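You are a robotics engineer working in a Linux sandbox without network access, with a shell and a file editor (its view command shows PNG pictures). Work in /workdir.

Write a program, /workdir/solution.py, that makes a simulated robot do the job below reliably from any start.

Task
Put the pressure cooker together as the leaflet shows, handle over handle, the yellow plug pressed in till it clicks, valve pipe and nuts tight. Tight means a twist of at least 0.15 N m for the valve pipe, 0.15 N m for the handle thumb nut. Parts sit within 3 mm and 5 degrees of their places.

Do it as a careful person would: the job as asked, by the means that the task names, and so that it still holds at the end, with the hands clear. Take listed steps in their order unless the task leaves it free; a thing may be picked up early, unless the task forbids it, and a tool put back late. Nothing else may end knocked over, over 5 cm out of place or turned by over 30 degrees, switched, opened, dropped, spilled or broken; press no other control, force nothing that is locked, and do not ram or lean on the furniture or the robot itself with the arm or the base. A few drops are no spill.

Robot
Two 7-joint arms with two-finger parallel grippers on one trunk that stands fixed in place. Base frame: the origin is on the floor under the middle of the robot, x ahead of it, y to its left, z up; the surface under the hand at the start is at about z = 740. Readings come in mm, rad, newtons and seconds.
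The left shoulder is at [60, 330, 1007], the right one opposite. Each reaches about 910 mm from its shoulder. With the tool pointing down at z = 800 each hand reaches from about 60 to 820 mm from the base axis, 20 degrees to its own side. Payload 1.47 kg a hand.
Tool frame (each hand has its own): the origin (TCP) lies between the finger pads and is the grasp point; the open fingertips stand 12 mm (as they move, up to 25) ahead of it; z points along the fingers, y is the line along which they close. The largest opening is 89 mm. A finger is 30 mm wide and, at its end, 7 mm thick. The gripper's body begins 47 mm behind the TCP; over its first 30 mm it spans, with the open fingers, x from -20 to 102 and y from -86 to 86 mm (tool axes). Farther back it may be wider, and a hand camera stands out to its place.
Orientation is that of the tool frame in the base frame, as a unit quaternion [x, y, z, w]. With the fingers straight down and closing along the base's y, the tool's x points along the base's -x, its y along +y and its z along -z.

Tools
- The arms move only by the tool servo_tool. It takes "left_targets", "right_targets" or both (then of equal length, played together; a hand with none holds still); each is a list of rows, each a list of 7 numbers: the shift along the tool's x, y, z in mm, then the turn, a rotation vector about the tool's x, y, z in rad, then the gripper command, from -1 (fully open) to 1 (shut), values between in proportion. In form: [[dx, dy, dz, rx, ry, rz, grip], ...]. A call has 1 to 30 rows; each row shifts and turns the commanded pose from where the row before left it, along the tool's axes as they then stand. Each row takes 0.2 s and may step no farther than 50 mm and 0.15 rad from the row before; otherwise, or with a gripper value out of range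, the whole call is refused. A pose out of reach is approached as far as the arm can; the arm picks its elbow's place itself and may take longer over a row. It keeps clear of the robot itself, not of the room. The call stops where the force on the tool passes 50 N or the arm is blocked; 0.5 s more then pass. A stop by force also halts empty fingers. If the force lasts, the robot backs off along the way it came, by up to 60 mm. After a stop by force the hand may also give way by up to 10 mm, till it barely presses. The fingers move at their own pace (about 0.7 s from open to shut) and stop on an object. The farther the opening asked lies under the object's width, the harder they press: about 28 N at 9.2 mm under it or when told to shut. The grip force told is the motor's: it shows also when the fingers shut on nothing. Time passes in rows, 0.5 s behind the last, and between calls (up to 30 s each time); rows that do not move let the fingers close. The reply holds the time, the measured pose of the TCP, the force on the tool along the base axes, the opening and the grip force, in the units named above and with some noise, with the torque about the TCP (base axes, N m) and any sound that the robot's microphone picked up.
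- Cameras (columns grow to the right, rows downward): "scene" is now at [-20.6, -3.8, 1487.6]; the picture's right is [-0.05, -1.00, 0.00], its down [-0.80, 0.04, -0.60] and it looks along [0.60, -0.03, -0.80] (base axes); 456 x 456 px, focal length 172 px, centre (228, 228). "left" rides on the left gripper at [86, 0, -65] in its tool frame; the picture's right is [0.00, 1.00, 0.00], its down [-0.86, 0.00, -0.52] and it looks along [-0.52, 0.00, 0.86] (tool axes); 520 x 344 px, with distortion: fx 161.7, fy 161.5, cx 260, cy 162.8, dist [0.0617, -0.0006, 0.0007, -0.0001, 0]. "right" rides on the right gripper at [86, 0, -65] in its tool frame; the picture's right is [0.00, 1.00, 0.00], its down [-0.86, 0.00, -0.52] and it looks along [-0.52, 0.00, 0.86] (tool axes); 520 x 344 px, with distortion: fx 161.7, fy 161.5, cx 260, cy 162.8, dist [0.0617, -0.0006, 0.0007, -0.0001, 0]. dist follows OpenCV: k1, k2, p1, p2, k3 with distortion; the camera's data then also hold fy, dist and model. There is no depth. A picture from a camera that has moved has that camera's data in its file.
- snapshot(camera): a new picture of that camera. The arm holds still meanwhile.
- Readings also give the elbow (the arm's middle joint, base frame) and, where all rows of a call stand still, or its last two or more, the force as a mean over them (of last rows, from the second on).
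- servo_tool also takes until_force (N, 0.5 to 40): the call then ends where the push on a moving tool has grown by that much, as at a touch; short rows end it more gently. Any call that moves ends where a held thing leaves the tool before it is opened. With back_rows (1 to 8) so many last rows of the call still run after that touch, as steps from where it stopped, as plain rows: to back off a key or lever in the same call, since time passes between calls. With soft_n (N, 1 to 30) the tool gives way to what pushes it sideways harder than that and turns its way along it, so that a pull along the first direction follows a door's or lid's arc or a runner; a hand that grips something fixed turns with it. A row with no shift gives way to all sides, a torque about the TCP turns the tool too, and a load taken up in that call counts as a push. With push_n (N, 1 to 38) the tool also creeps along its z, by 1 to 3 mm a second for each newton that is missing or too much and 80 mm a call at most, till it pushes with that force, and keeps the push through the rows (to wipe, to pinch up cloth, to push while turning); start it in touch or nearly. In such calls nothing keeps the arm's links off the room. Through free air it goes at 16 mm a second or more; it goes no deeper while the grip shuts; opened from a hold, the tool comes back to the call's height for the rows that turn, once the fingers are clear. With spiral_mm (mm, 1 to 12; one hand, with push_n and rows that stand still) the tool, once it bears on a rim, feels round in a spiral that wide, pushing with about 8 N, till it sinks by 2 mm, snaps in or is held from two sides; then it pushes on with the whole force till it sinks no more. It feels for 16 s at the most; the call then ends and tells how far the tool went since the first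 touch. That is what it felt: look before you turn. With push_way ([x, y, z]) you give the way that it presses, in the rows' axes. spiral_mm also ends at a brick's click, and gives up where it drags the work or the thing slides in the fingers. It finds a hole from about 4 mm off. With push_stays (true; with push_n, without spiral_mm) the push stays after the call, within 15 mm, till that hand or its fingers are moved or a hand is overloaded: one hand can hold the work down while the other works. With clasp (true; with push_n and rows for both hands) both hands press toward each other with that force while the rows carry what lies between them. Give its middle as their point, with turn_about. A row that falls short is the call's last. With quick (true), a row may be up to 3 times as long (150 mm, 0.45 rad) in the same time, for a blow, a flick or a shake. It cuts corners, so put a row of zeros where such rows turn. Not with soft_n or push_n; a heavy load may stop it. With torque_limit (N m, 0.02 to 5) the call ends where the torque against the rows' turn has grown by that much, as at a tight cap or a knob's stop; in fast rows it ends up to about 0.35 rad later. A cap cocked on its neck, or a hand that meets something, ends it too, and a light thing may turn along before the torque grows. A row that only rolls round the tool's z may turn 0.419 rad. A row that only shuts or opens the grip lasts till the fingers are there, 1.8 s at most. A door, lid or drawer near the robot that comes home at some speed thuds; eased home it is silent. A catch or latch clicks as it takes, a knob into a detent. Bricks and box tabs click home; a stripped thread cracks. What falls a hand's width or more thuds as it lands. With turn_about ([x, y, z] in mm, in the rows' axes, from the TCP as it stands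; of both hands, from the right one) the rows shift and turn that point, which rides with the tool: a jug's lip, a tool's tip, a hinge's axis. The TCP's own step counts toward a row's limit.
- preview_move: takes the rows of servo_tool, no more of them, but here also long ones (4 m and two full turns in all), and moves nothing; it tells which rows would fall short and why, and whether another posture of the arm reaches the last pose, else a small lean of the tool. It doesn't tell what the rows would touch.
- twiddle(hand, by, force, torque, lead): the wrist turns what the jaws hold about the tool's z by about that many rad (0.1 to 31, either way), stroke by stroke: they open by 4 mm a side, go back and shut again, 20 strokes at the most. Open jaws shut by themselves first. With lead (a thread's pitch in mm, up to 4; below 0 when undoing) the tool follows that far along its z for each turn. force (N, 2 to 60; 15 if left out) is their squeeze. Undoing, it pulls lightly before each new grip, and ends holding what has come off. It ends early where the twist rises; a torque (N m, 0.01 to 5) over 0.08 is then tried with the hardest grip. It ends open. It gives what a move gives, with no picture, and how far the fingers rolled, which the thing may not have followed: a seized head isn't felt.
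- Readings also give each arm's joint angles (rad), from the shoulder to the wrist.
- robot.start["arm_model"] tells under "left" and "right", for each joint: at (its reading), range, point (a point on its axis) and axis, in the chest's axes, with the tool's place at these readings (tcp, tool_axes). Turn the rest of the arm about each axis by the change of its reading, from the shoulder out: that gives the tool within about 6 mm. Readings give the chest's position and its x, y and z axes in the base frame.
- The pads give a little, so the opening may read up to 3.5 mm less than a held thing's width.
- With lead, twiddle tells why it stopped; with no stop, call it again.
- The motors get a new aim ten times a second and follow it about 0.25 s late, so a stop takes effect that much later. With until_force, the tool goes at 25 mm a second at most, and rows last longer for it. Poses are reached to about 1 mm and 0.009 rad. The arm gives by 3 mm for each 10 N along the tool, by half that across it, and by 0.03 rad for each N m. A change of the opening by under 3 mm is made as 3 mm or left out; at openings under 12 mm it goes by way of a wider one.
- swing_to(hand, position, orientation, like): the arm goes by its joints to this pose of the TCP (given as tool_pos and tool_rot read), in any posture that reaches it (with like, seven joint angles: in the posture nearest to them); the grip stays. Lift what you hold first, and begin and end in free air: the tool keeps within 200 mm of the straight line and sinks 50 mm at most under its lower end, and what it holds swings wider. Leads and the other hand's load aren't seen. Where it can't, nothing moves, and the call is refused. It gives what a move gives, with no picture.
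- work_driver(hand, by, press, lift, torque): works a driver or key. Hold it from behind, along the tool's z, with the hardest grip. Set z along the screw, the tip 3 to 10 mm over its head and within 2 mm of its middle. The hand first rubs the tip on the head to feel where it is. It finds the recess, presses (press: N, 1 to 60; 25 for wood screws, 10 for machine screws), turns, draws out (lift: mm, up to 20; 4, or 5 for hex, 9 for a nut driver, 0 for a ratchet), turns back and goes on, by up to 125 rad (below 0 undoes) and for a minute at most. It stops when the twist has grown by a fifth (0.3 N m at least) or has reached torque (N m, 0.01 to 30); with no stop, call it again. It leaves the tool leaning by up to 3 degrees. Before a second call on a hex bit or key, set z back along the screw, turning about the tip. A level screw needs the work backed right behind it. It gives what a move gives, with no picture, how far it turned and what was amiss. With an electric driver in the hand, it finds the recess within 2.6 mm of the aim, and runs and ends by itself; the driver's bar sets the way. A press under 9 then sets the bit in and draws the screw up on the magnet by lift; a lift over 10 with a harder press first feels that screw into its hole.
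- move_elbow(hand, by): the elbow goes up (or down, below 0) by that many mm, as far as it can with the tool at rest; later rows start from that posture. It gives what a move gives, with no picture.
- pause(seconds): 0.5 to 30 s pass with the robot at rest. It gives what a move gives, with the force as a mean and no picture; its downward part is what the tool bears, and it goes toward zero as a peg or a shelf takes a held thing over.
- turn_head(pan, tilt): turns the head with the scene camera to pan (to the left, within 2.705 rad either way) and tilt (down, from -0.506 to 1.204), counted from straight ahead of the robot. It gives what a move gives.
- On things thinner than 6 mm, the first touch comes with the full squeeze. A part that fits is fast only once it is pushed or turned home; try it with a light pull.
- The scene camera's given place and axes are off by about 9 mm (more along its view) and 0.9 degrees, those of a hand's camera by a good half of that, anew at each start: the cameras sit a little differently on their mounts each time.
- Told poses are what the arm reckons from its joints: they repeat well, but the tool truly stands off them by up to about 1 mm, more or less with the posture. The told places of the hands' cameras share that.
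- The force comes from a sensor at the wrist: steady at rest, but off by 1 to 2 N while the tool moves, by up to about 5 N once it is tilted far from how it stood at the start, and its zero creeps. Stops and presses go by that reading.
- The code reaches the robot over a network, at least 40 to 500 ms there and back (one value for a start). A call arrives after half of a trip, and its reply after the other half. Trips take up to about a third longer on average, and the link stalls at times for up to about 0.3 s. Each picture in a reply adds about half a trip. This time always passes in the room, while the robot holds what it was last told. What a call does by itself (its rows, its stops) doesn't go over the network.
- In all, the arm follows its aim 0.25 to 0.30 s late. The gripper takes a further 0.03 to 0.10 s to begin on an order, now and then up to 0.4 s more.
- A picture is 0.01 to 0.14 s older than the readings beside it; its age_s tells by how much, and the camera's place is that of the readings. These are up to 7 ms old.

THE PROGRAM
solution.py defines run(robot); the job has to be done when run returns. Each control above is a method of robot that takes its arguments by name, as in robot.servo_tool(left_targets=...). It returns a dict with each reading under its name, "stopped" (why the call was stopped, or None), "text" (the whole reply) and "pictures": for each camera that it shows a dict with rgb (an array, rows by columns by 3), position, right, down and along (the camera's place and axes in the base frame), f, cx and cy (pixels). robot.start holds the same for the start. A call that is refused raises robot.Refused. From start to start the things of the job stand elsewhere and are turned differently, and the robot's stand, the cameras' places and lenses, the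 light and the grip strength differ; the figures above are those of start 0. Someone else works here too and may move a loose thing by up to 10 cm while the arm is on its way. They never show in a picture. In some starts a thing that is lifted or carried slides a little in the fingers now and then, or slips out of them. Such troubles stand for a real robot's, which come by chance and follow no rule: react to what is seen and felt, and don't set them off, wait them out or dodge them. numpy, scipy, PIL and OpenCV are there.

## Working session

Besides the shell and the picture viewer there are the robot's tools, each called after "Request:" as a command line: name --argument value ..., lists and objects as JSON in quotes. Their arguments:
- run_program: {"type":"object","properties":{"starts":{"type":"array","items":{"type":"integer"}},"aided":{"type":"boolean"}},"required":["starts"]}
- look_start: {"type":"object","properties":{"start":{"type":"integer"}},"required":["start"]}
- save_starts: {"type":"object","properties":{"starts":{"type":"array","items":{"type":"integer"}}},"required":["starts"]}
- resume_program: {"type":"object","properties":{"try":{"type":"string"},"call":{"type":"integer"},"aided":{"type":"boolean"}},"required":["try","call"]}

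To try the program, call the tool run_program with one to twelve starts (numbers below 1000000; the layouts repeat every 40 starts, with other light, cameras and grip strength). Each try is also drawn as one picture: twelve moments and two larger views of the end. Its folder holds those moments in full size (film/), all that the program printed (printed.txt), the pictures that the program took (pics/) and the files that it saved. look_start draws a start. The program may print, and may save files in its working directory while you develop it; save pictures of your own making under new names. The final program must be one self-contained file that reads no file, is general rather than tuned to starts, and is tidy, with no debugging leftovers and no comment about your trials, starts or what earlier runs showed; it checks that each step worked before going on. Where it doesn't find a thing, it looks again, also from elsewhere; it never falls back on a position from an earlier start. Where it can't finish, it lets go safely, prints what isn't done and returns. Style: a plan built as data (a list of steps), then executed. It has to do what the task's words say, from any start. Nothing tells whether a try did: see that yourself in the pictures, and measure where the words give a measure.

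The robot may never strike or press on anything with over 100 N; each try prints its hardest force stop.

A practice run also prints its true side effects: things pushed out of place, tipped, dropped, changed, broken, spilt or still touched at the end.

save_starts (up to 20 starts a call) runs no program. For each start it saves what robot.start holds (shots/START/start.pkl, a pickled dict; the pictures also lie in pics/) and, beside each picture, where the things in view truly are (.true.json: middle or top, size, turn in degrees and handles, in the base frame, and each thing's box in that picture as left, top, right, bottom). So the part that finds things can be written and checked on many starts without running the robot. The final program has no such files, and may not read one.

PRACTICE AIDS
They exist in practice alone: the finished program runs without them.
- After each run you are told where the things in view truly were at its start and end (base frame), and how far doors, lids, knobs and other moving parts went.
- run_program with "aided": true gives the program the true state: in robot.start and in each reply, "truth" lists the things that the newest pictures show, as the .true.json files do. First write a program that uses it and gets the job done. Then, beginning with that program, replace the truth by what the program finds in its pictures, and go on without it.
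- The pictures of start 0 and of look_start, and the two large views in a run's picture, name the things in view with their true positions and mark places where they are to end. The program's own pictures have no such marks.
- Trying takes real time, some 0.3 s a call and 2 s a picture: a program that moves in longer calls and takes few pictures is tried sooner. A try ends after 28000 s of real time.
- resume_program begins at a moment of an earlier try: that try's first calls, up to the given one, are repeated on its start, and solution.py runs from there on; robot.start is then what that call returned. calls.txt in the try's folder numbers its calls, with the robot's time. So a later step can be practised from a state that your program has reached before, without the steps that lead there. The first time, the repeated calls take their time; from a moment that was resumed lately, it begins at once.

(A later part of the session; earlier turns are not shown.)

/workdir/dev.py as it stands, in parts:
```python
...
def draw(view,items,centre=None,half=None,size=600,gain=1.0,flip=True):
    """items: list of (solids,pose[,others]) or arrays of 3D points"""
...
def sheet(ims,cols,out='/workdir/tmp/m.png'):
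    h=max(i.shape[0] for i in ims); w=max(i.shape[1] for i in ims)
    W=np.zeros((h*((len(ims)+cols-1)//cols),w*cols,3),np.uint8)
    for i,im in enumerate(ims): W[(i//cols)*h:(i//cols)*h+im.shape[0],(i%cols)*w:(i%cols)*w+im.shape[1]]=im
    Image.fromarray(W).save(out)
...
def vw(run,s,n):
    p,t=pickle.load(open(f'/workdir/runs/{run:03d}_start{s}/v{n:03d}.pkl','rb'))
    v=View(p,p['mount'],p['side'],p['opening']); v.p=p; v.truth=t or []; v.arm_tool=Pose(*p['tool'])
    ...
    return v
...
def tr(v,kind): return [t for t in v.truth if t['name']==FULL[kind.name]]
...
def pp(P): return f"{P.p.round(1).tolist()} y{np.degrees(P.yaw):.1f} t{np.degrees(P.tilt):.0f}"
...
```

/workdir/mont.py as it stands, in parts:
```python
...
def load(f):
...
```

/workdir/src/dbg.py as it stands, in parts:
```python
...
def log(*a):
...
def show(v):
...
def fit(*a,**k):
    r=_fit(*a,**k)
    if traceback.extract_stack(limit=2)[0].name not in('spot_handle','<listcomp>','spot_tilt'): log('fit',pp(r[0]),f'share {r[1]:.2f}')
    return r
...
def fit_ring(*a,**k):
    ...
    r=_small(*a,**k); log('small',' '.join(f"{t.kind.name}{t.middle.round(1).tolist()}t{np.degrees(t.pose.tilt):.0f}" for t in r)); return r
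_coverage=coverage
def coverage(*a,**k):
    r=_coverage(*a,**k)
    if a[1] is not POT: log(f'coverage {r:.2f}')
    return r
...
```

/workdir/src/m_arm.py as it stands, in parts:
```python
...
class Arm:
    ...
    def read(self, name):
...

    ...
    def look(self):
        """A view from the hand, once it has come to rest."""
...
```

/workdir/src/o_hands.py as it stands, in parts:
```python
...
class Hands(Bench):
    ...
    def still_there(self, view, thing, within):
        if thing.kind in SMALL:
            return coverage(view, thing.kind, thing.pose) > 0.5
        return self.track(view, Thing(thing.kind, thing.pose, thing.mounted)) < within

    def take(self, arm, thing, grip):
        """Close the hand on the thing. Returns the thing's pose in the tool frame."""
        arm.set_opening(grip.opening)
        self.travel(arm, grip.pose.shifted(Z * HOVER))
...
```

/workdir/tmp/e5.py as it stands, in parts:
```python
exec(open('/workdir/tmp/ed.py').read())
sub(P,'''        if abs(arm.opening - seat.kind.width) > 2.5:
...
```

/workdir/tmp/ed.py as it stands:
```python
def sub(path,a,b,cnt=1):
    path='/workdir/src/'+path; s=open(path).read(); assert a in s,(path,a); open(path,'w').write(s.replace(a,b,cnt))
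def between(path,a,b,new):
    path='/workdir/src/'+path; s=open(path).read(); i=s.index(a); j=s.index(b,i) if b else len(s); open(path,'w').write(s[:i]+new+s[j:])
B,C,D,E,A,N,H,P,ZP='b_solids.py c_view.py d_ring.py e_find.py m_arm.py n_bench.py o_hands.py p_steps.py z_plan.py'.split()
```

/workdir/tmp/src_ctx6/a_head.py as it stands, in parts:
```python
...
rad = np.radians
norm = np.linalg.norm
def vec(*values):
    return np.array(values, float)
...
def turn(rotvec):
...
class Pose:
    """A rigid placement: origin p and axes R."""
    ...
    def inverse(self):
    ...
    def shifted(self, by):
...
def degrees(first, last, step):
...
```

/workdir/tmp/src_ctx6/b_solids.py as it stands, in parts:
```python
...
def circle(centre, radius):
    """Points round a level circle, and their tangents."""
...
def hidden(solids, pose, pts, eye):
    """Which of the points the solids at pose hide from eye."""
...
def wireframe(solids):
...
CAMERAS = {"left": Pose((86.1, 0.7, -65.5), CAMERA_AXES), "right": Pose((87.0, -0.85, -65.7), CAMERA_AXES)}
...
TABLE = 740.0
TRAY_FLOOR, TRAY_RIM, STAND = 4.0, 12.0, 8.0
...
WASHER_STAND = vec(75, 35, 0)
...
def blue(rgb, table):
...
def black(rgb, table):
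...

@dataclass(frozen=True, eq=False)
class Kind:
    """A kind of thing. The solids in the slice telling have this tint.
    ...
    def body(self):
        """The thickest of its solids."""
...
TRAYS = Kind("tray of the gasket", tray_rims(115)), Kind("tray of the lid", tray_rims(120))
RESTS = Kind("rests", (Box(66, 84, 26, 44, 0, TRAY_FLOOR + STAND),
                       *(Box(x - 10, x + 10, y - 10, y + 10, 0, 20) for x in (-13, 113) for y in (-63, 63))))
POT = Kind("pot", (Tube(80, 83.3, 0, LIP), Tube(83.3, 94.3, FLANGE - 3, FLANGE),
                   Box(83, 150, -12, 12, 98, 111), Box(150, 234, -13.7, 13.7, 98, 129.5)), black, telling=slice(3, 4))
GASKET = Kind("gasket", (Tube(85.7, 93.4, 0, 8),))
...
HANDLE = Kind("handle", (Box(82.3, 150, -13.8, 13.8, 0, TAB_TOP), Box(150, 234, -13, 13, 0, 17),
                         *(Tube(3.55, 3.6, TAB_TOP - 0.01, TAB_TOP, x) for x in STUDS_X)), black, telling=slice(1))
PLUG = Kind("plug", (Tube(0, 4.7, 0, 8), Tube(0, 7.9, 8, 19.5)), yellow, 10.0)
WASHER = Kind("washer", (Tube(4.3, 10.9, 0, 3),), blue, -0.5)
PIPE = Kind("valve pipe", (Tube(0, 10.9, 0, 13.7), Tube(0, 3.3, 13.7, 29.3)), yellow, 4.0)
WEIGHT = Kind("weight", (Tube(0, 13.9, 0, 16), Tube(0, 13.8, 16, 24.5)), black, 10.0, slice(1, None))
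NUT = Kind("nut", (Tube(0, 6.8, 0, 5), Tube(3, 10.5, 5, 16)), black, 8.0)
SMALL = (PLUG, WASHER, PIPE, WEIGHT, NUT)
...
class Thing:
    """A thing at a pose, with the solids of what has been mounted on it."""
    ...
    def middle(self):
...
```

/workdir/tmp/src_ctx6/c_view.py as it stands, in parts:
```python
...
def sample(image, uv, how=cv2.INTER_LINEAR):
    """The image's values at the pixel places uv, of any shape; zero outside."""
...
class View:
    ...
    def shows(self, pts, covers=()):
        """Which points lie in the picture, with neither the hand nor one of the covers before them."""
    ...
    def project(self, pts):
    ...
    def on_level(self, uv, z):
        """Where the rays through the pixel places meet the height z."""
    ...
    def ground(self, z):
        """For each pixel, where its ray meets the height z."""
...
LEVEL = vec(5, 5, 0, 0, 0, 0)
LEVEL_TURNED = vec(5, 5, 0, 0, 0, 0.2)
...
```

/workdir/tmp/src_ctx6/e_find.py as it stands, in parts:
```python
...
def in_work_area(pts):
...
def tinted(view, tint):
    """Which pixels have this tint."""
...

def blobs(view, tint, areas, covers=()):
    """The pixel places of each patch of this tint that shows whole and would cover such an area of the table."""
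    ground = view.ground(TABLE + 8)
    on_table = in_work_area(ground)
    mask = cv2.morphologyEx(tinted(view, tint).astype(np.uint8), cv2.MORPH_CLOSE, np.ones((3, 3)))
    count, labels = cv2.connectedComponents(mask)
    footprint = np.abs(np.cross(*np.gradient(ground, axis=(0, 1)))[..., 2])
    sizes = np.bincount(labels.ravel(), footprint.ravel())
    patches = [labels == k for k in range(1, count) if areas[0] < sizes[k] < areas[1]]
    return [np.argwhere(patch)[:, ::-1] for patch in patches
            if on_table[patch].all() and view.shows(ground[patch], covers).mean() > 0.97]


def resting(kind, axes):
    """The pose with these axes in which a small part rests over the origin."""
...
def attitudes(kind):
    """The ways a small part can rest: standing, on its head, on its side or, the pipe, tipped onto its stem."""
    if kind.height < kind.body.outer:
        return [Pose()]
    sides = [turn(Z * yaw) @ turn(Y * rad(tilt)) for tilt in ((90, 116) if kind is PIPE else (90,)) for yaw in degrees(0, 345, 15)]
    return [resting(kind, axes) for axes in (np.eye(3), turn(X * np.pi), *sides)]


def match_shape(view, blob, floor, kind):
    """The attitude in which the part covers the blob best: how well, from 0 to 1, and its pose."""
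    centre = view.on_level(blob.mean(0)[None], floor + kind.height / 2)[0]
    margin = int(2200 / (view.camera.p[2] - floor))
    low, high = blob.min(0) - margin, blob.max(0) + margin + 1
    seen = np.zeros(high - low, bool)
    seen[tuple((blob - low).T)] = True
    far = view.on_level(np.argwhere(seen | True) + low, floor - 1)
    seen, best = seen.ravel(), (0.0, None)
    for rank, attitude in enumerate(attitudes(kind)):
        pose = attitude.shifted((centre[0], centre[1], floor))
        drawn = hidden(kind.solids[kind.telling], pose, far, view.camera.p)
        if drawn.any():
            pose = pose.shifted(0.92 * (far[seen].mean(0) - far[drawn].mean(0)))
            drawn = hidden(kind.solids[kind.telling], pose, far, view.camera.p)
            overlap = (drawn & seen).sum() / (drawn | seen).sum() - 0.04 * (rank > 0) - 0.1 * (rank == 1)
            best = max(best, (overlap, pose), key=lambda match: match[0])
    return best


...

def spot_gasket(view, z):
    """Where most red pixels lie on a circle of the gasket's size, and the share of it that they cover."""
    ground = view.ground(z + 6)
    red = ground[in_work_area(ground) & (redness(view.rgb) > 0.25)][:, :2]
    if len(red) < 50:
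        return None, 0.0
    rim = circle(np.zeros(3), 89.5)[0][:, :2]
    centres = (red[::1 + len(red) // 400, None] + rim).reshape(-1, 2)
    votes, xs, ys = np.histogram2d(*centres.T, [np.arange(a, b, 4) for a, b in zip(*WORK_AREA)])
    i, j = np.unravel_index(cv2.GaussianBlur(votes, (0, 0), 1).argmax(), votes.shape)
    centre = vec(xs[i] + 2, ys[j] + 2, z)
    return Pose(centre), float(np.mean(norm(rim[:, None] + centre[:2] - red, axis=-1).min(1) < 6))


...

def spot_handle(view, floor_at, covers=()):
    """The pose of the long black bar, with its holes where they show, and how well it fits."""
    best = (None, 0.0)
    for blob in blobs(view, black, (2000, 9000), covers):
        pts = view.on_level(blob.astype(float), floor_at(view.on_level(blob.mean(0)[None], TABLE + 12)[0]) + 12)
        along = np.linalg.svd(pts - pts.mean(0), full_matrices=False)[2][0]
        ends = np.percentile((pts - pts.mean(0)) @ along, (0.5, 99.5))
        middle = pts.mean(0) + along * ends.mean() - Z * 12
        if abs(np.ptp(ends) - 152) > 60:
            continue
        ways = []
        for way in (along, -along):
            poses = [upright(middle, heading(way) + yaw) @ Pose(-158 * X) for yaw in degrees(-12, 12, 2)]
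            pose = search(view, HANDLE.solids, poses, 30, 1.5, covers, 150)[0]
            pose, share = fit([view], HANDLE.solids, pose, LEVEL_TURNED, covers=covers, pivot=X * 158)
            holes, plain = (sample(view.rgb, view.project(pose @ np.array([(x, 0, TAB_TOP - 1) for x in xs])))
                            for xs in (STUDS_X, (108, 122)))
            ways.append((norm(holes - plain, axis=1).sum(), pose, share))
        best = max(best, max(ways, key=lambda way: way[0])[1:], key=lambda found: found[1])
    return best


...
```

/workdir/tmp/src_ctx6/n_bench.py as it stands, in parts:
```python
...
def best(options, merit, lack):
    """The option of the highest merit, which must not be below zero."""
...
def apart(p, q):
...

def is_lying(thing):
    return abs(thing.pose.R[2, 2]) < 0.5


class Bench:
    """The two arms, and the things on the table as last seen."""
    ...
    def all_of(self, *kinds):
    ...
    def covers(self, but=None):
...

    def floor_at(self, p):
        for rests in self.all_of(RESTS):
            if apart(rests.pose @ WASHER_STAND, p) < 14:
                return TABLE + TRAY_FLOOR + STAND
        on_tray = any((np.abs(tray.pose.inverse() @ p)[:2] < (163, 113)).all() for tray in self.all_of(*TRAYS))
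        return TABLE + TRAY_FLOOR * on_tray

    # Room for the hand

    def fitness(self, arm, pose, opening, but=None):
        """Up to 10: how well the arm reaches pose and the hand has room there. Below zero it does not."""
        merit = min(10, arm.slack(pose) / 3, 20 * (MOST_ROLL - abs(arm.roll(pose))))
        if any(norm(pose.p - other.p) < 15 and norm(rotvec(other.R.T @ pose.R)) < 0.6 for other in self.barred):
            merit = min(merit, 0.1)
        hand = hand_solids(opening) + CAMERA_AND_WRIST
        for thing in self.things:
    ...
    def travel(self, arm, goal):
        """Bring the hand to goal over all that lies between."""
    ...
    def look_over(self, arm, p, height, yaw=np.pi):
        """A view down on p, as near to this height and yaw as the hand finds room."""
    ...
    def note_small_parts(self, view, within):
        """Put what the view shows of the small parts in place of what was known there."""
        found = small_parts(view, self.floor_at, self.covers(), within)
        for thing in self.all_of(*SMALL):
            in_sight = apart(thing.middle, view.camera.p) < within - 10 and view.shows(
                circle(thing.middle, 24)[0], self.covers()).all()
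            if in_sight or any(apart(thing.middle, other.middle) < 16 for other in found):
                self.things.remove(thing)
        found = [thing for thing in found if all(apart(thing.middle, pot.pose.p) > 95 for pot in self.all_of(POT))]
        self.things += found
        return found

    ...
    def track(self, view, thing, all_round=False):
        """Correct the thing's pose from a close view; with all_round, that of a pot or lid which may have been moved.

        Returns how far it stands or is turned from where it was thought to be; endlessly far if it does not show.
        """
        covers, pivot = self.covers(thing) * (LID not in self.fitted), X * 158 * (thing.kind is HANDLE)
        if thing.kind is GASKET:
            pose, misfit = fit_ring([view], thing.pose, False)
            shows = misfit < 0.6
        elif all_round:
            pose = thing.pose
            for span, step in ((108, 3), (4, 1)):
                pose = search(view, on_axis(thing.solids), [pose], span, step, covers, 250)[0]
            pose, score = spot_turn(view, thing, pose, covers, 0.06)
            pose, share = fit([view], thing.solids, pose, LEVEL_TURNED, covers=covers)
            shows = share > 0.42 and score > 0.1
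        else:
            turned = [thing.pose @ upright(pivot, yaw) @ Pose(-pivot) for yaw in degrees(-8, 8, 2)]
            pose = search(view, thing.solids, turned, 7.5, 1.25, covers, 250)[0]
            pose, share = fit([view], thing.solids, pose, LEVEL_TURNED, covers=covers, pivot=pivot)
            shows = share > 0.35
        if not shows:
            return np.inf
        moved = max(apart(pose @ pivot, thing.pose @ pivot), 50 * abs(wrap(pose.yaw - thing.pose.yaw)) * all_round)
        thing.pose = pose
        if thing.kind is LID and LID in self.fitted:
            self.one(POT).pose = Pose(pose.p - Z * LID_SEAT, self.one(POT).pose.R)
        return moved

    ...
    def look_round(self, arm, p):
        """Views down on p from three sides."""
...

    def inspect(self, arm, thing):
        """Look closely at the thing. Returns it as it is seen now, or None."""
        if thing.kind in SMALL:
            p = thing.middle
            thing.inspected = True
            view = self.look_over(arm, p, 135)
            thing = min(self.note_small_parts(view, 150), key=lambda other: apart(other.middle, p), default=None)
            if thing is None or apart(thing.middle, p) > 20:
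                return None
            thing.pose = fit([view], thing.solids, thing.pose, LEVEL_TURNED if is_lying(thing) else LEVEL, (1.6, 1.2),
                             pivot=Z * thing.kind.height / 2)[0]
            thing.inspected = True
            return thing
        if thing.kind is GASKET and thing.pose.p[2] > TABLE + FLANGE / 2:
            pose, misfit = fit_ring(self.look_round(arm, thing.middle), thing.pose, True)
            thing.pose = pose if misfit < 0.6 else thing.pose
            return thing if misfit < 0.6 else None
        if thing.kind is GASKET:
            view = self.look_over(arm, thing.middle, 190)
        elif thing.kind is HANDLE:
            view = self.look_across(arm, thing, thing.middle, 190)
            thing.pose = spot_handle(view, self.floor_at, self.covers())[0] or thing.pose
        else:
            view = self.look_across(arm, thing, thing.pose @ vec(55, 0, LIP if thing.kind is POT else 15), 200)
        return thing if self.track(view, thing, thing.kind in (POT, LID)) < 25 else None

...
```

View /workdir/tmp/m.png

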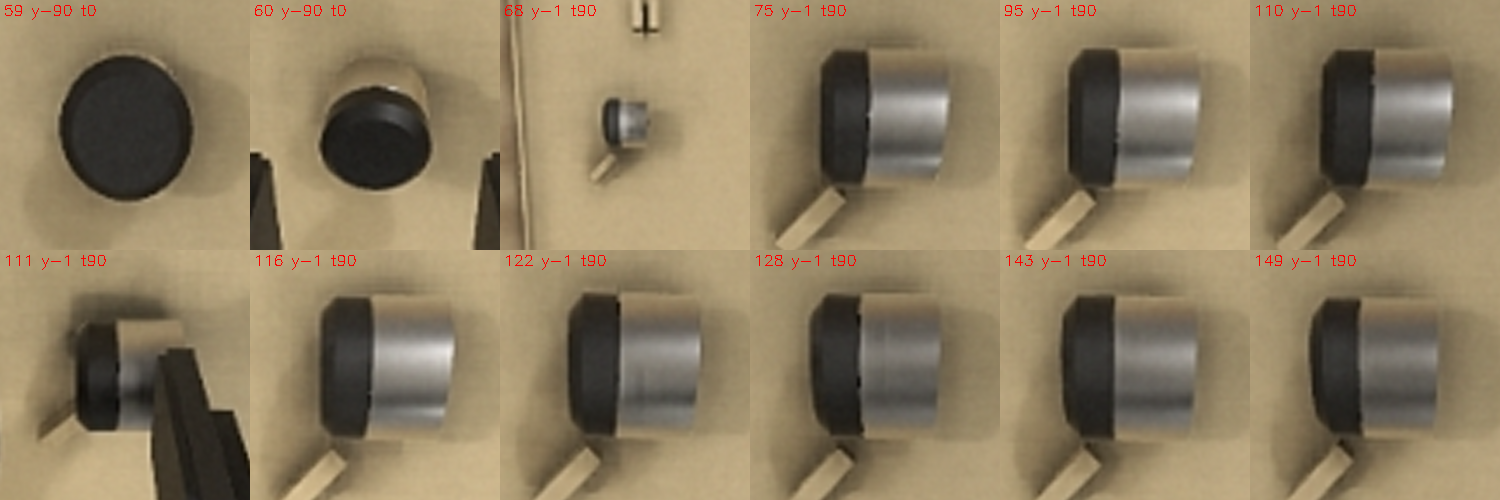

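```bash
cd /workdir && cat > tmp/g6.py <<'EOF'
exec(open('/workdir/dev.py').read())
ims=[]
def steel(rgb,table):
    red,_,b=np.moveaxis(rgb/table,-1,0)
    return (b>1.22*red)&~blue(rgb,table)
for run,s,n in [(44,25,75),(44,25,68),(44,28,2),(44,24,2),(44,19,2),(44,26,2),(44,17,3),(44,12,42),(44,20,61)]:
    v=vw(run,s,n); im=np.clip(v.rgb,0,255).astype(np.uint8).copy()
    im[tinted(v,steel)]=(0,255,255); im[tinted(v,black)]=(255,0,255); im[~in_work_area(v.ground(TABLE+8))]//=3
    ims.append(im)
sheet(ims,3)
EOF
python3 tmp/g6.py
```

```text
(no output)
```

View /workdir/tmp/m.png

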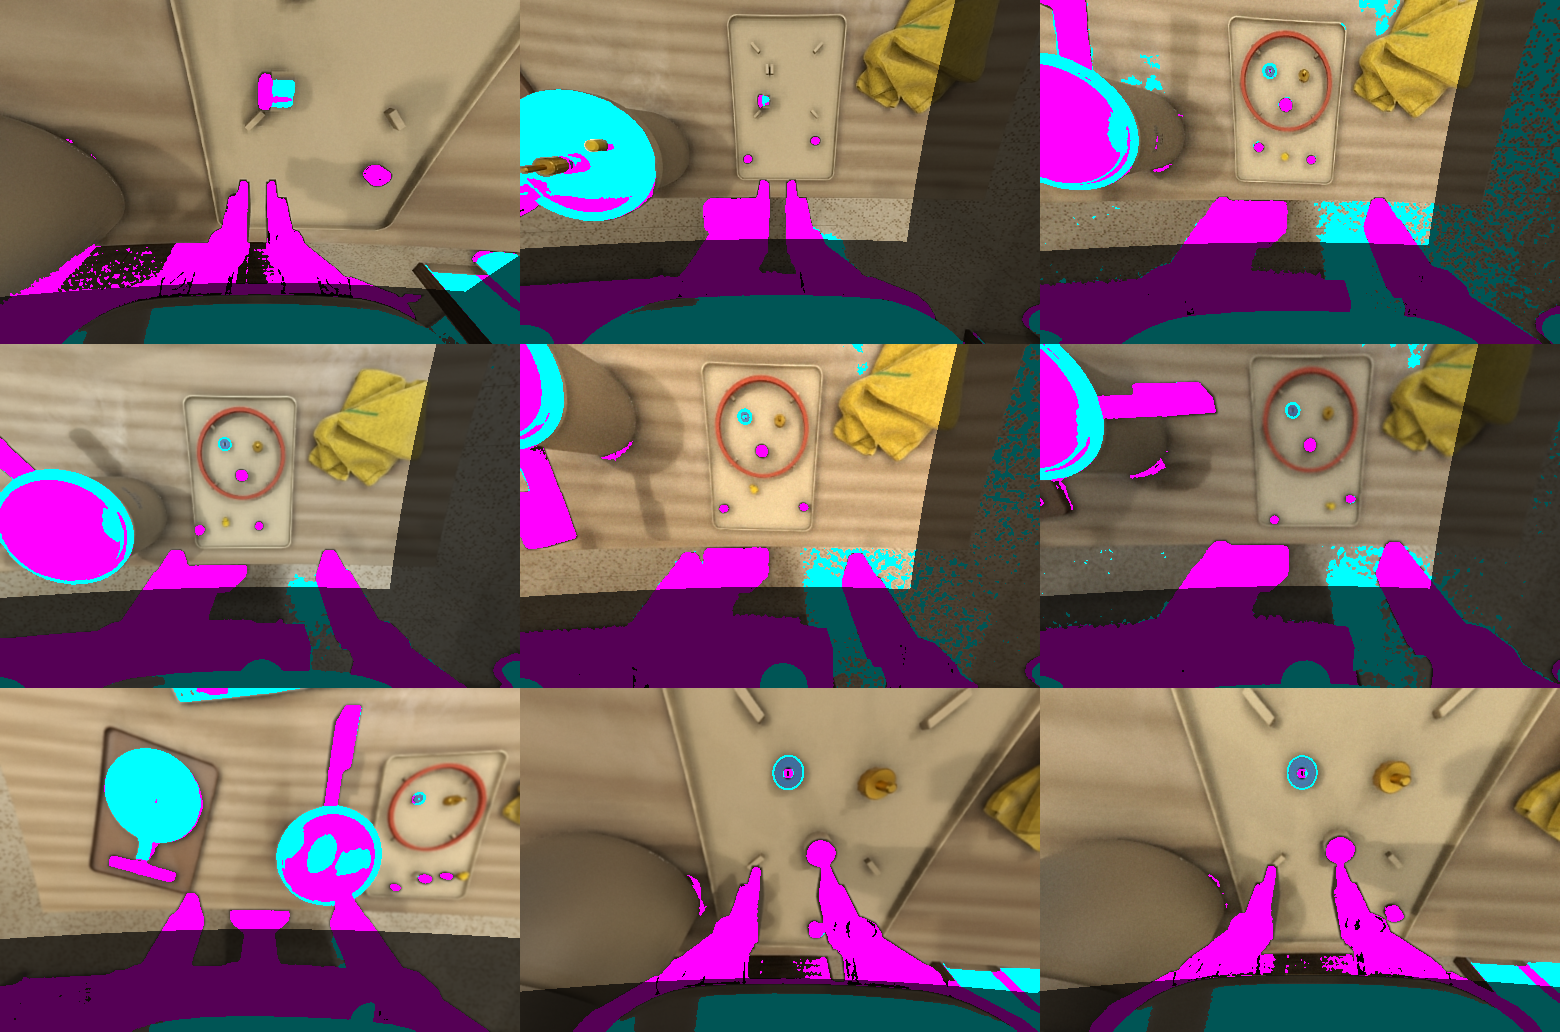

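```bash
cd /workdir && python3 - <<'EOF'
exec(open('tmp/ed.py').read())
sub(B,'''@dataclass(frozen=True, eq=False)
class Kind:''','''def steel(rgb, table):
    red, _, blue_share = np.moveaxis(rgb / table, -1, 0)
    return (blue_share > 1.27 * red) & ~blue(rgb, table) & ~black(rgb, table)


@dataclass(frozen=True, eq=False)
class Kind:''')
between(E,'def coverage(','def blobs(','''def faces(kind, pose, pts, eye):
    """Which of the points the thing at pose hides from eye with its tinted solids, and which with the others."""
    solids = kind.solids[kind.telling]
    coloured, whole = hidden(solids, pose, pts, eye), hidden(kind.solids, pose, pts, eye)
    if (pose.inverse() @ eye)[2] < solids[0].low:
        coloured &= ~hidden(set(kind.solids) - set(solids), pose, pts, eye)
    return coloured, whole & ~coloured


def coverage(view, kind, pose):
    """The share of the thing's tinted faces, at pose, that have their tint in the view."""
    uv = np.maximum(np.nan_to_num(view.project(pose @ wireframe(kind.solids[kind.telling]))), 0).astype(int)
    (left, top), (right, bottom) = uv.min(0), uv.max(0) + 2
    inside = faces(kind, pose, view.ground(TABLE - 5)[top:bottom, left:right], view.camera.p)[0]
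    return float(tinted(view, kind.tint)[top:bottom, left:right][inside].sum() / max(inside.sum(), 40))


''')
between(E,'def match_shape(','def spot_gasket(','''LEEWAY = 12
PATCH = np.stack(np.meshgrid(*[np.arange(-30.0 - LEEWAY, 31 + LEEWAY)] * 2, 0.0), -1)[:, :, 0]


def evidence(view, p, tint):
    """A patch of the floor behind a part at p, and how much each of its points speaks for this tint and for steel."""
    patch = view.on_level(view.project(p + Z * 10)[None], p[2] - 1)[0] + PATCH
    own, grey = (sample(tinted(view, each).astype(np.float32), view.project(patch)) for each in (tint, steel))
    votes = np.array([2 * own - 1, grey + 0.55 * own - 0.15]) * view.shows(patch)
    return patch[LEEWAY:-LEEWAY, LEEWAY:-LEEWAY], votes.astype(np.float32)


def match_shape(views, p, tint):
    """The small part of this tint, resting near p, that explains most of the views.

    Returns the area that it explains, the area that it should, and the part.
    """
    patches, matches = [evidence(view, p, tint) for view in views], []
    for kind in (kind for kind in SMALL if kind.tint is tint):
        for rank, attitude in enumerate(attitudes(kind)):
            pose, gains, full = attitude.shifted(p), 0, 0
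            for view, (patch, votes) in zip(views, patches):
                for vote, face, worth in zip(votes, faces(kind, pose, patch, view.camera.p), (1, 0.5)):
                    gains = gains + cv2.matchTemplate(vote, face.astype(np.float32), cv2.TM_CCORR)
                    full += worth * face.sum()
            shift = PATCH[30:-30, 30:-30].reshape(-1, 3)[gains.argmax()]
            matches.append((gains.max() * (0.96 if rank else 1), full, Thing(kind, pose.shifted(0.92 * shift))))
    return max(matches, key=lambda match: match[0])


def small_parts(view, on_floor, covers, within):
    """The small parts that lie within this distance of the camera's foot."""
    matches, found = [], []
    for tint in (yellow, blue, black, steel):
        for blob, area in blobs(view, tint, (110, 1500), covers):
            p = view.on_level(blob.mean(0)[None], TABLE + 12)[0]
            if norm((p - view.camera.p)[:2]) < within:
                gain, full, thing = match_shape([view], on_floor(p), black if tint is steel else tint)
                if gain > 0.45 * max(full, area):
                    matches.append((gain, thing))
    for _, thing in sorted(matches, key=lambda match: -match[0]):
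        if all(norm(thing.middle - other.middle) > 14 for other in found):
            found.append(thing)
    return found


''')
sub(E,'''    """The pixel places of each patch of this tint that shows whole and would cover such an area of the table."""''','''    """The pixel places of each patch of this tint that shows whole, and the area of the table that it covers."""''')
sub(E,'''    patches = [labels == k for k in range(1, count) if areas[0] < sizes[k] < areas[1]]
    return [np.argwhere(patch)[:, ::-1] for patch in patches
''','''    patches = [(labels == k, sizes[k]) for k in range(1, count) if areas[0] < sizes[k] < areas[1]]
    return [(np.argwhere(patch)[:, ::-1], size) for patch, size in patches
''')
sub(E,'def spot_handle(view, floor_at,','def spot_handle(view, on_floor,')
sub(E,'''    for blob in blobs(view, black, (2000, 9000), covers):
        pts = view.on_level(blob.astype(float), floor_at(view.on_level(blob.mean(0)[None], TABLE + 12)[0]) + 12)''','''    for blob, _ in blobs(view, black, (2000, 9000), covers):
        pts = view.on_level(blob.astype(float), on_floor(view.on_level(blob.mean(0)[None], TABLE + 12)[0])[2] + 12)''')
between(N,'    def floor_at(','    # Room for the hand','''    def on_floor(self, p):
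        """The point under p on the table, a tray or the washer's stand."""
        on_tray = any((np.abs(tray.pose.inverse() @ p)[:2] < (163, 113)).all() for tray in self.all_of(*TRAYS))
        on_stand = any(apart(rests.pose @ WASHER_STAND, p) < 11 for rests in self.all_of(RESTS))
        return vec(p[0], p[1], TABLE + TRAY_FLOOR * on_tray + STAND * on_stand)

''')
s=open('src/'+N).read().replace('self.floor_at','self.on_floor'); open('src/'+N,'w').write(s)
sub('../dev.py','XXXX','XXXX') if False else None
EOF
cat > tmp/sp.py <<'EOF'
exec(open('/workdir/dev.py').read())
import time
from collections import Counter
from multiprocessing import Pool
def one(f):
    run,s=int(f.split('/')[-2][:3]),int(f.split('/')[-2].split('start')[1]); n=int(f[-7:-4])
    p=pickle.load(open(f,'rb'))[0]
    if 'inspect' not in p['where'] and 'survey' not in p['where']: return []
    v=vw(run,s,n); far='survey' in p['where']
    if far and not any(t.kind is RESTS for t in v.things): return []
    if not far and not (860<v.camera.p[2]<935): return []
    j=Bench.__new__(Bench); j.things=v.things
    within=330 if far else 150
    found=small_parts(v,j.on_floor,j.covers(),within); out=[]
    found=[t for t in found if all(apart(t.middle,pot.pose.p)>95 for pot in j.all_of(POT))]
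    T=[(k,t) for k in SMALL for t in tr(v,k) if t['centre'][2]<800]
    for th in found:
        m=[(k,t) for k,t in T if apart(vec(*t['centre']),th.middle)<12]
        if not m: out.append((far,'ghost',f'{s}/{n} {th.kind.name} {th.middle.round()}')); continue
        k,t=m[0]; tl=np.degrees(th.pose.tilt)
        ok=k is th.kind and abs(min(tl,180-tl)-min(t['tilt'],180-t['tilt']))<15 and (tl<150 or t['tilt']>150)
        out.append((far,'ok' if ok else 'wrong',f"{s}/{n} {th.kind.name} t{tl:.0f} true {k.name} t{t['tilt']} d{apart(vec(*t['centre']),v.camera.p):.0f}"))
    for k,t in T:
        c=vec(*t['centre'])
        if apart(c,v.camera.p)<(300 if far else 60) and v.shows(circle(c,24)[0],j.covers()).all() and not any(apart(c,th.middle)<12 for th in found): out.append((far,'missed',f"{s}/{n} {k.name} t{t['tilt']}"))
    return out
fs=sorted(f for r in sys.argv[1:] for f in glob.glob(f'/workdir/runs/{r}_start*/v*.pkl'))
t0=time.time()
with Pool(2) as P: R=sum(P.map(one,fs,8),[])
print(Counter((a,b) for a,b,c in R),time.time()-t0)
for far in (False,True):
    for kind in ('ghost','wrong','missed'):
        L=[c for a,b,c in R if a==far and b==kind]; print(far,kind,L[::1+len(L)//14])
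EOF
OMP_NUM_THREADS=1 python3 tmp/sp.py 044 037
```

```text
Counter({(False, 'ok'): 318, (True, 'wrong'): 227, (True, 'ok'): 119, (False, 'wrong'): 78, (True, 'missed'): 63, (True, 'ghost'): 18, (False, 'ghost'): 12}) 201.14821076393127
False ghost ['12/46 weight [ 609. -254.  758.]', '12/49 weight [ 610. -254.  758.]', '12/53 weight [ 618. -279.  758.]', '16/38 weight [ 663. -289.  758.]', '17/40 weight [ 496. -394.  758.]', '17/47 weight [ 502. -399.  758.]', '17/75 weight [532. 339. 756.]', '18/50 weight [ 610. -432.  758.]', '20/67 weight [ 615. -240.  758.]', '24/78 weight [ 613. -290.  758.]', '24/84 weight [ 613. -290.  758.]', '24/93 weight [ 612. -290.  758.]']
False wrong ['10/32 weight t90 true weight t0 d83', '15/32 nut t180 true nut t0 d50', '17/38 weight t90 true weight t0 d98', '6/32 weight t90 true weight t0 d96', '9/34 nut t180 true nut t0 d46', '9/49 weight t90 true weight t0 d88', '9/72 nut t90 true nut t0 d115', '12/48 washer t0 true washer t25 d25', '20/35 weight t90 true weight t0 d80', '20/48 nut t90 true nut t0 d118', '23/35 nut t180 true nut t0 d109', '26/34 weight t90 true weight t0 d76', '27/52 weight t90 true weight t0 d95']
False missed []
True ghost ['11/23 weight [570. 369. 756.]', '12/23 weight [656. 491. 754.]', '17/27 weight [666. 159. 756.]', '4/25 weight [825. 444. 754.]', '12/25 weight [658. 490. 758.]', '17/27 weight [664. 159. 756.]', '20/25 weight [645. 264. 752.]', '24/11 plug [ 680. -309.  754.]', '24/19 washer [ 683. -240.  754.]']
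True wrong ['1/24 nut t90 true nut t0 d154', '11/45 nut t0 true weight t0 d289', '15/25 nut t0 true weight t0 d233', '21/72 nut t90 true nut t0 d167', '9/37 nut t0 true weight t0 d36', '12/26 plug t0 true valve pipe t0 d72', '12/81 nut t0 true weight t0 d66', '19/27 nut t0 true weight t0 d281', '23/27 nut t90 true nut t0 d298', '25/68 nut t90 true nut t0 d100', '25/108 nut t90 true nut t0 d81', '26/26 nut t0 true weight t0 d63', '28/18 nut t90 true nut t0 d99', '28/124 nut t90 true nut t0 d32']
True missed ['10/24 washer t0', '15/25 washer t0', '17/61 nut t0', '6/25 nut t0', '9/25 nut t0', '9/42 washer t0', '9/47 nut t0', '12/69 washer t0', '17/26 washer t0', '20/26 washer t0', '24/11 plug t90', '25/99 weight t90', '28/35 washer t0']
```

```bash
cd /workdir && cat > tmp/g7.py <<'EOF'
exec(open('/workdir/dev.py').read())
ims=[];ims2=[]
import copy
for run,s,n,k in [(37,9,37,WEIGHT),(44,12,81,WEIGHT),(44,26,26,WEIGHT),(44,25,68,NUT),(44,12,26,PIPE),(37,10,24,WASHER),(37,15,32,NUT),(37,9,72,NUT),(44,25,99,WEIGHT),(37,10,32,WEIGHT)]:
    v=vw(run,s,n); t=min(tr(v,k),key=lambda t:apart(vec(*t['centre']),v.camera.p)); c=vec(*t['centre'])
    half=26*161/norm(c-v.camera.p)
    sol=[(k.solids,Pose(c-Z*k.height/2))] if t['tilt']<5 else []
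    ims.append(draw(v,[],centre=c,half=half,size=150,flip=False))
    m=v.rgb.copy(); m[tinted(v,steel)]=(0,255,255); m[tinted(v,k.tint)]=(255,0,255); w=copy.copy(v); w.rgb=m
    ims2.append(draw(w,sol,centre=c,half=half,size=150,flip=False))
sheet(ims+ims2,10)
EOF
python3 tmp/g7.py
```

```text
(no output)
```

View /workdir/tmp/m.png

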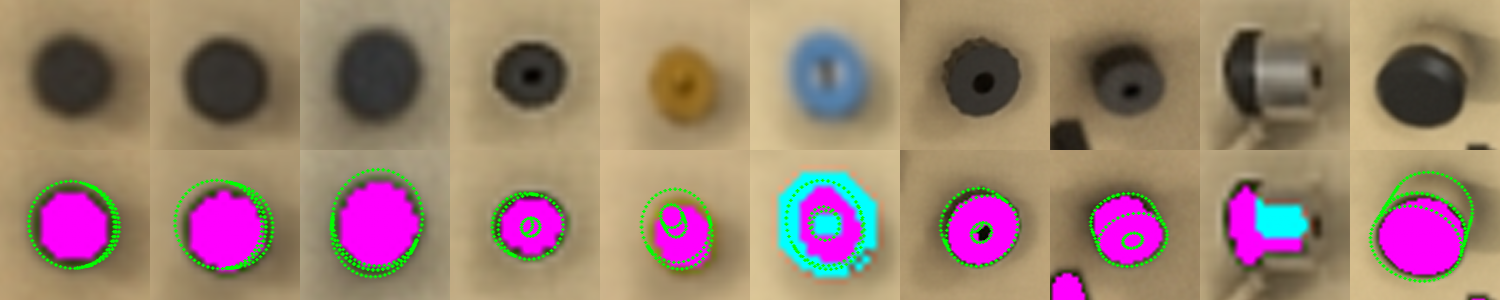

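```bash
cd /workdir && python3 - <<'EOF'
exec(open('tmp/ed.py').read())
sub(B,'''    return (blue_share > 1.27 * red) & ~blue(rgb, table) & ~black(rgb, table)''','''    near_blue = cv2.dilate(blue(rgb, table).astype(np.uint8), np.ones((7, 7))) > 0
    return (blue_share > 1.27 * red) & ~near_blue & ~black(rgb, table)''')
sub(E,'''    own, grey = (sample(tinted(view, each).astype(np.float32), view.project(patch)) for each in (tint, steel))
    votes = np.array([2 * own - 1, grey + 0.55 * own - 0.15]) * view.shows(patch)
''','''    uv = view.project(patch)
    own = np.minimum(2.2 * sample(cv2.GaussianBlur(tinted(view, tint).astype(np.float32), (0, 0), 1), uv), 1)
    grey = sample(tinted(view, steel).astype(np.float32), uv) * (1 - own)
    votes = np.array([2 * own - 1, grey + 0.45 * own - 0.15]) * view.shows(patch)
''')
EOF
OMP_NUM_THREADS=1 python3 tmp/sp.py 044 037
```

```text
Counter({(False, 'ok'): 396, (True, 'ok'): 336, (True, 'wrong'): 70, (True, 'ghost'): 17, (True, 'missed'): 12, (False, 'wrong'): 10, (False, 'ghost'): 2}) 162.96674013137817
False ghost ['12/53 weight [ 618. -279.  758.]', '17/75 weight [528. 334. 758.]']
False wrong ['11/52 valve pipe t116 true valve pipe t90 d44', '16/32 valve pipe t0 true plug t90 d18', '17/38 valve pipe t0 true plug t90 d23', '9/34 valve pipe t0 true plug t90 d19', '9/40 valve pipe t0 true plug t90 d21', '9/44 valve pipe t0 true plug t90 d21', '9/50 valve pipe t0 true plug t90 d22', '12/48 washer t0 true washer t25 d25', '18/44 valve pipe t0 true plug t90 d13', '27/46 weight t90 true nut t0 d128']
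False missed []
True ghost ['11/23 weight [565. 366. 758.]', '12/23 weight [656. 491. 754.]', '17/27 weight [666. 160. 756.]', '4/25 weight [825. 444. 754.]', '12/25 weight [657. 490. 758.]', '17/27 weight [656. 163. 756.]', '20/25 weight [626. 264. 754.]', '24/19 weight [ 619. -274.  756.]', '29/16 weight [618. 405. 756.]']
True wrong ['1/24 plug t0 true plug t90 d127', '12/24 valve pipe t0 true plug t90 d75', '17/26 plug t0 true plug t90 d201', '4/27 plug t0 true plug t90 d305', '9/24 nut t90 true nut t0 d129', '9/37 nut t90 true nut t0 d128', '9/42 nut t90 true nut t0 d87', '9/48 nut t90 true nut t0 d319', '19/27 nut t0 true weight t0 d281', '24/10 plug t0 true plug t90 d127', '24/62 valve pipe t116 true valve pipe t0 d317', '26/87 nut t90 true nut t0 d45']
True missed ['9/24 washer t0', '9/25 washer t0', '9/38 washer t0', '9/47 washer t0', '9/48 washer t0', '12/69 washer t0', '12/74 washer t0', '12/75 washer t0', '12/81 washer t0', '12/82 washer t0', '24/19 washer t0', '24/19 weight t0']
```

```bash
cd /workdir && cat > tmp/g7.py <<'EOF'
exec(open('/workdir/dev.py').read())
ims=[];ims2=[]
import copy
for run,s,n,k in [(37,16,32,PLUG),(44,17,38,PLUG),(37,9,34,PLUG),(37,9,40,PLUG),(44,18,44,PLUG),(37,11,52,PIPE),(44,27,46,NUT),(37,9,24,WASHER),(44,12,69,WASHER),(44,17,75,WEIGHT)]:
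    v=vw(run,s,n); t=min(tr(v,k),key=lambda t:apart(vec(*t['centre']),v.camera.p)) if n!=75 else {'centre':[528,334,758],'tilt':9}; c=vec(*t['centre'])
    half=26*161/norm(c-v.camera.p)
    j=Bench.__new__(Bench); j.things=v.things
    g,f,th=match_shape([v],j.on_floor(c),k.tint); print(s,n,th.kind.name,round(g),f,pp(th.pose))
    ims.append(draw(v,[],centre=c,half=half,size=150,flip=False))
    m=v.rgb.copy(); m[tinted(v,steel)]=(0,255,255); m[tinted(v,k.tint)]=(255,0,255); w=copy.copy(v); w.rgb=m
    ims2.append(draw(w,[(th.solids,th.pose)],centre=c,half=half,size=150,flip=False))
sheet(ims+ims2,10)
EOF
python3 tmp/g7.py
```

```text
16 32 valve pipe 288 469.0 [569.0, -264.9, 744.0] y0.0 t0
17 38 valve pipe 0 1118.0 [514.7, -497.0, 754.9] y75.0 t90
9 34 valve pipe 346 466.0 [504.1, -387.9, 744.0] y0.0 t0
9 40 valve pipe 353 472.0 [504.1, -387.0, 744.0] y0.0 t0
18 44 valve pipe 283 460.0 [491.0, -382.9, 744.0] y0.0 t0
11 52 valve pipe 457 622.0 [840.0, -334.9, 755.8] y45.0 t116
27 46 nut 479 514.0 [521.0, -274.9, 744.0] y0.0 t0
9 24 washer 137 332.0 [689.1, -250.9, 752.0] y0.0 t0
12 69 washer -70 354.0 [740.2, -193.8, 744.0] y0.0 t0
17 75 weight 692 691.5 [534.1, 333.5, 757.9] y-120.0 t90
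```

View /workdir/tmp/m.png

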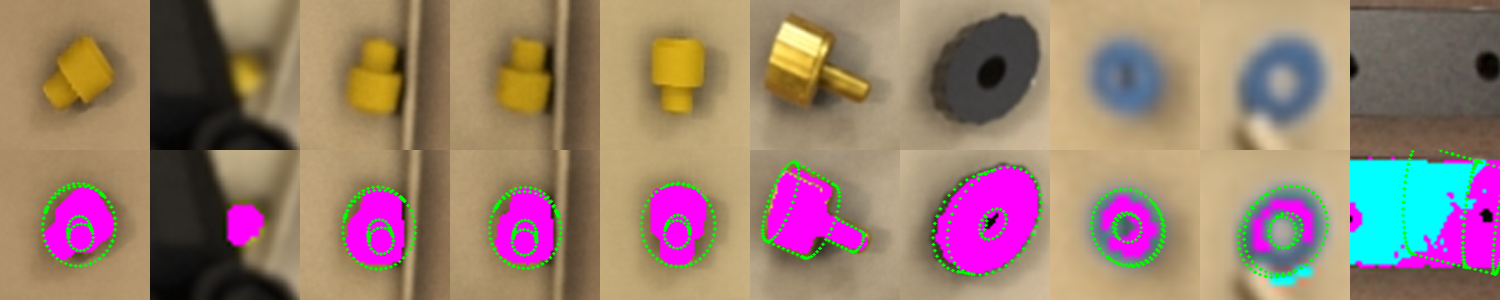

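```bash
cd /workdir && python3 - <<'EOF'
exec(open('tmp/ed.py').read())
between(B,'def steel(','@dataclass(frozen','''def grey(rgb, table):
    """Black plastic or bare steel."""
    red, _, blue_share = np.moveaxis(rgb / table, -1, 0)
    near_blue = cv2.dilate(blue(rgb, table).astype(np.uint8), np.ones((7, 7))) > 0
    return black(rgb, table) | (blue_share > 1.27 * red) & ~near_blue


''')
sub(E,'''    own = np.minimum(2.2 * sample(cv2.GaussianBlur(tinted(view, tint).astype(np.float32), (0, 0), 1), uv), 1)
    grey = sample(tinted(view, steel).astype(np.float32), uv) * (1 - own)
    votes = np.array([2 * own - 1, grey + 0.45 * own - 0.15]) * view.shows(patch)
''','''    own = np.minimum(BLEED[tint] * sample(cv2.GaussianBlur(tinted(view, tint).astype(np.float32), (0, 0), 1), uv), 1)
    steel = sample(tinted(view, grey).astype(np.float32), uv) * (1 - own)
    votes = np.array([2 * own - 1, steel + 0.45 * own - 0.15]) * view.shows(patch)
''')
sub(E,'LEEWAY = 12\n','''BLEED = {yellow: 1.2, blue: 3.0, black: 2.2}  # makes up for the rim of a patch that blur robs of its tint
LEEWAY = 12
''')
sub(E,'(yellow, blue, black, steel)','(yellow, blue, black, grey)')
sub(E,'black if tint is steel else tint','black if tint is grey else tint')
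sub(E,'for blob, area in blobs(view, tint, (110, 1500), covers)','for blob, area in blobs(view, tint, (80, 1500), covers)')
sub(E,'gain > 0.45 * max','gain > 0.4 * max')
EOF
OMP_NUM_THREADS=1 python3 tmp/sp.py 044 037
```

```text
Counter({(False, 'ok'): 400, (True, 'ok'): 303, (True, 'wrong'): 104, (True, 'ghost'): 20, (True, 'missed'): 9, (False, 'wrong'): 6, (False, 'ghost'): 1}) 214.70647621154785
False ghost ['12/53 weight [ 618. -279.  758.]']
False wrong ['9/34 valve pipe t0 true plug t90 d19', '9/40 valve pipe t0 true plug t90 d21', '9/44 valve pipe t0 true plug t90 d21', '9/50 valve pipe t0 true plug t90 d22', '12/48 washer t0 true washer t25 d25', '27/46 weight t90 true nut t0 d128']
False missed []
True ghost ['11/23 weight [565. 366. 758.]', '12/23 weight [656. 491. 754.]', '17/27 weight [666. 160. 756.]', '9/48 weight [917. 113. 754.]', '17/27 weight [570. 274. 756.]', '18/37 weight [563. 156. 756.]', '20/25 weight [722. 458. 756.]', '24/11 plug [ 680. -309.  754.]', '24/19 washer [ 683. -240.  754.]', '26/25 weight [811. 332. 754.]']
True wrong ['1/24 plug t0 true valve pipe t0 d80', '11/51 plug t0 true valve pipe t90 d306', '17/26 plug t0 true plug t90 d201', '4/26 plug t0 true plug t90 d76', '7/24 plug t0 true plug t90 d70', '9/37 plug t0 true plug t90 d135', '9/42 nut t90 true nut t0 d87', '9/48 plug t0 true valve pipe t0 d249', '12/74 plug t0 true valve pipe t0 d98', '19/26 plug t0 true plug t90 d67', '23/26 plug t0 true valve pipe t0 d145', '24/61 plug t0 true valve pipe t0 d60', '26/27 nut t90 true nut t0 d285']
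True missed ['9/25 washer t0', '9/38 washer t0', '9/47 washer t0', '12/69 washer t0', '12/75 washer t0', '12/82 washer t0', '24/19 washer t0', '24/19 weight t0', '24/62 plug t90']
```

```bash
cd /workdir && python3 - <<'EOF'
exec(open('tmp/ed.py').read())
between(E,'def match_shape(','def spot_gasket(','''def match_shapes(views, p, tint):
    """For each part of this tint and each way it can rest near p, the pose that explains most of the views.

    Gives the area that it explains, the area that it should, and the part; the best comes first.
    """
    patches, matches = [evidence(view, p, tint) for view in views], []

    def match(kind, pose):
        gains, full = 0, 0
        for view, (patch, votes) in zip(views, patches):
            for vote, face, worth in zip(votes, faces(kind, pose, patch, view.camera.p), (1, 0.5)):
                gains = gains + cv2.matchTemplate(vote, face.astype(np.float32), cv2.TM_CCORR)
                full += worth * face.sum()
        shift = PATCH[30:-30, 30:-30].reshape(-1, 3)[gains.argmax()]
        return Match(gains.max() * (1 if pose.tilt < 0.1 else 0.96), full, Thing(kind, pose.shifted(0.92 * shift)))

    for kind in (kind for kind in SMALL if kind.tint is tint):
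        for group in attitudes(kind):
            matches.append(max((match(kind, attitude.shifted(p)) for attitude in group), key=lambda found: found.gain))
    return sorted(matches, key=lambda found: -found.gain)


def small_parts(view, on_floor, covers, within):
    """The small parts that lie within this distance of the camera's foot."""
    matches, found = [], []
    for tint in (yellow, blue, black, grey):
        for blob, area in blobs(view, tint, (80, 1500), covers):
            p = view.on_level(blob.mean(0)[None], TABLE + 12)[0]
            if norm((p - view.camera.p)[:2]) < within:
                match = match_shapes([view], on_floor(p), black if tint is grey else tint)[0]
                matches += [match] * bool(match.gain > 0.35 * max(match.full, area))
    for match in sorted(matches, key=lambda match: -match.gain):
        if all(norm(match.thing.middle - other.middle) > 14 for other in found):
            found.append(match.thing)
    return found


def identify(views, p, tint):
    """The small part near p whose tint and edges fit the close views best."""
    def rated(match):
        kind, pose = match.thing.kind, match.thing.pose
        pose, share = fit(views, kind.solids, pose, LEVEL_TURNED if is_lying(match.thing) else LEVEL, (1.6, 1.2),
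                          pivot=Z * kind.height / 2)
        return match.gain * (0.6 + share), Thing(kind, pose)

    return max(map(rated, match_shapes(views, p, tint)), key=lambda rating: rating[0])[1]


''')
between(E,'''    """The ways a small part can rest''','BLEED','''    """The ways a small part can rest: standing, on its head, on its side or, the pipe, tipped onto its stem."""
    if kind.height < kind.body.outer:
        return [[Pose()]]
    return [[resting(kind, turn(Z * yaw) @ turn(Y * rad(tilt))) for yaw in degrees(0, 345 * (tilt % 180 > 0), 15)]
            for tilt in (0, 90, 180) + (116,) * (kind is PIPE)]


def is_lying(thing):
    return abs(thing.pose.R[2, 2]) < 0.5


Match = namedtuple("Match", "gain full thing")
''')
sub(N,'''def is_lying(thing):
    return abs(thing.pose.R[2, 2]) < 0.5


''','')
sub(E,'blue: 3.0','blue: 4.0')
between(N,'''        if thing.kind in SMALL:
            p = thing.middle''','''        if thing.kind is GASKET:
            view = self.look_over''','''        if thing.kind in SMALL:
            return self.inspect_small(arm, thing)
        if thing.kind is GASKET:
            pose, misfit = fit_ring(self.look_round(arm, thing.middle), thing.pose, True)
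            thing.pose = pose if misfit < 0.6 else thing.pose
            return thing if misfit < 0.6 else None
''')
sub(N,'''        if thing.kind is GASKET:
            view = self.look_over(arm, thing.middle, 190)
        elif thing.kind is HANDLE:''','''        if thing.kind is HANDLE:''')
sub(N,'''    def inspect(self, arm, thing):''','''    def inspect_small(self, arm, thing):
        """Look at a small part from above and from the side."""
        p, thing.inspected = thing.middle, True
        views = [self.look_over(arm, p, 135)]
        thing = min(self.note_small_parts(views[0], 150), key=lambda other: apart(other.middle, p), default=None)
        if thing is None or apart(thing.middle, p) > 20:
            return None
        poses = [arm.aim @ Pose((0, side, -height)) for height in (0, 35) for side in (-105, 105)]
        poses = [pose for pose in poses if self.fitness(arm, pose, arm.opening) > 5 and not any(
            hidden(*cover, circle(thing.middle, 20)[0], (pose @ CAMERAS[arm.side]).p).any() for cover in self.covers())]
        if poses:
            self.travel(arm, poses[0])
            views.append(arm.look())
        seen = identify(views, self.on_floor(thing.middle), thing.kind.tint)
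        thing.kind, thing.pose, thing.inspected = seen.kind, seen.pose, True
        return thing

    def inspect(self, arm, thing):''')
sub('dbg.py','_coverage=coverage','''_identify=identify
def identify(*a):
    r=_identify(*a); log('identify',show(r),r.middle); return r
_coverage=coverage''')
sub('dbg.py',"'<listcomp>',","'<listcomp>','rated',")
s=open('tmp/sp.py').read().replace("    T=[(k,t)","    if not far: found=[identify([v],j.on_floor(t.middle),t.kind.tint) for t in found]\n    T=[(k,t)"); open('tmp/sp.py','w').write(s)
EOF
OMP_NUM_THREADS=1 python3 tmp/sp.py 044 037
```

```text
Counter({(False, 'ok'): 401, (True, 'ok'): 307, (True, 'wrong'): 104, (True, 'ghost'): 20, (False, 'wrong'): 5, (True, 'missed'): 5, (False, 'ghost'): 2}) 276.97979640960693
False ghost ['12/53 weight [ 618. -279.  758.]', '23/85 weight [ 428. -241.  754.]']
False wrong ['11/52 valve pipe t116 true valve pipe t90 d44', '9/40 plug t0 true plug t90 d21', '9/44 plug t0 true plug t90 d21', '12/48 washer t0 true washer t25 d25', '27/46 weight t90 true nut t0 d128']
False missed []
True ghost ['11/23 weight [565. 366. 758.]', '12/23 weight [656. 491. 754.]', '17/27 weight [666. 160. 756.]', '9/48 weight [917. 113. 754.]', '17/27 weight [570. 274. 756.]', '18/37 weight [563. 156. 756.]', '20/25 weight [722. 458. 756.]', '24/11 plug [ 680. -309.  754.]', '24/19 washer [ 683. -240.  754.]', '26/25 weight [811. 332. 754.]']
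True wrong ['1/24 plug t0 true valve pipe t0 d80', '11/51 plug t0 true valve pipe t90 d306', '17/26 plug t0 true plug t90 d201', '4/26 plug t0 true plug t90 d76', '7/24 plug t0 true plug t90 d70', '9/37 plug t0 true plug t90 d135', '9/42 nut t90 true nut t0 d87', '9/48 plug t0 true valve pipe t0 d249', '12/74 plug t0 true valve pipe t0 d98', '19/26 plug t0 true plug t90 d67', '23/26 plug t0 true valve pipe t0 d145', '24/61 plug t0 true valve pipe t0 d60', '26/27 nut t90 true nut t0 d285']
True missed ['12/69 washer t0', '12/75 washer t0', '12/82 washer t0', '24/19 washer t0', '24/19 weight t0']
```

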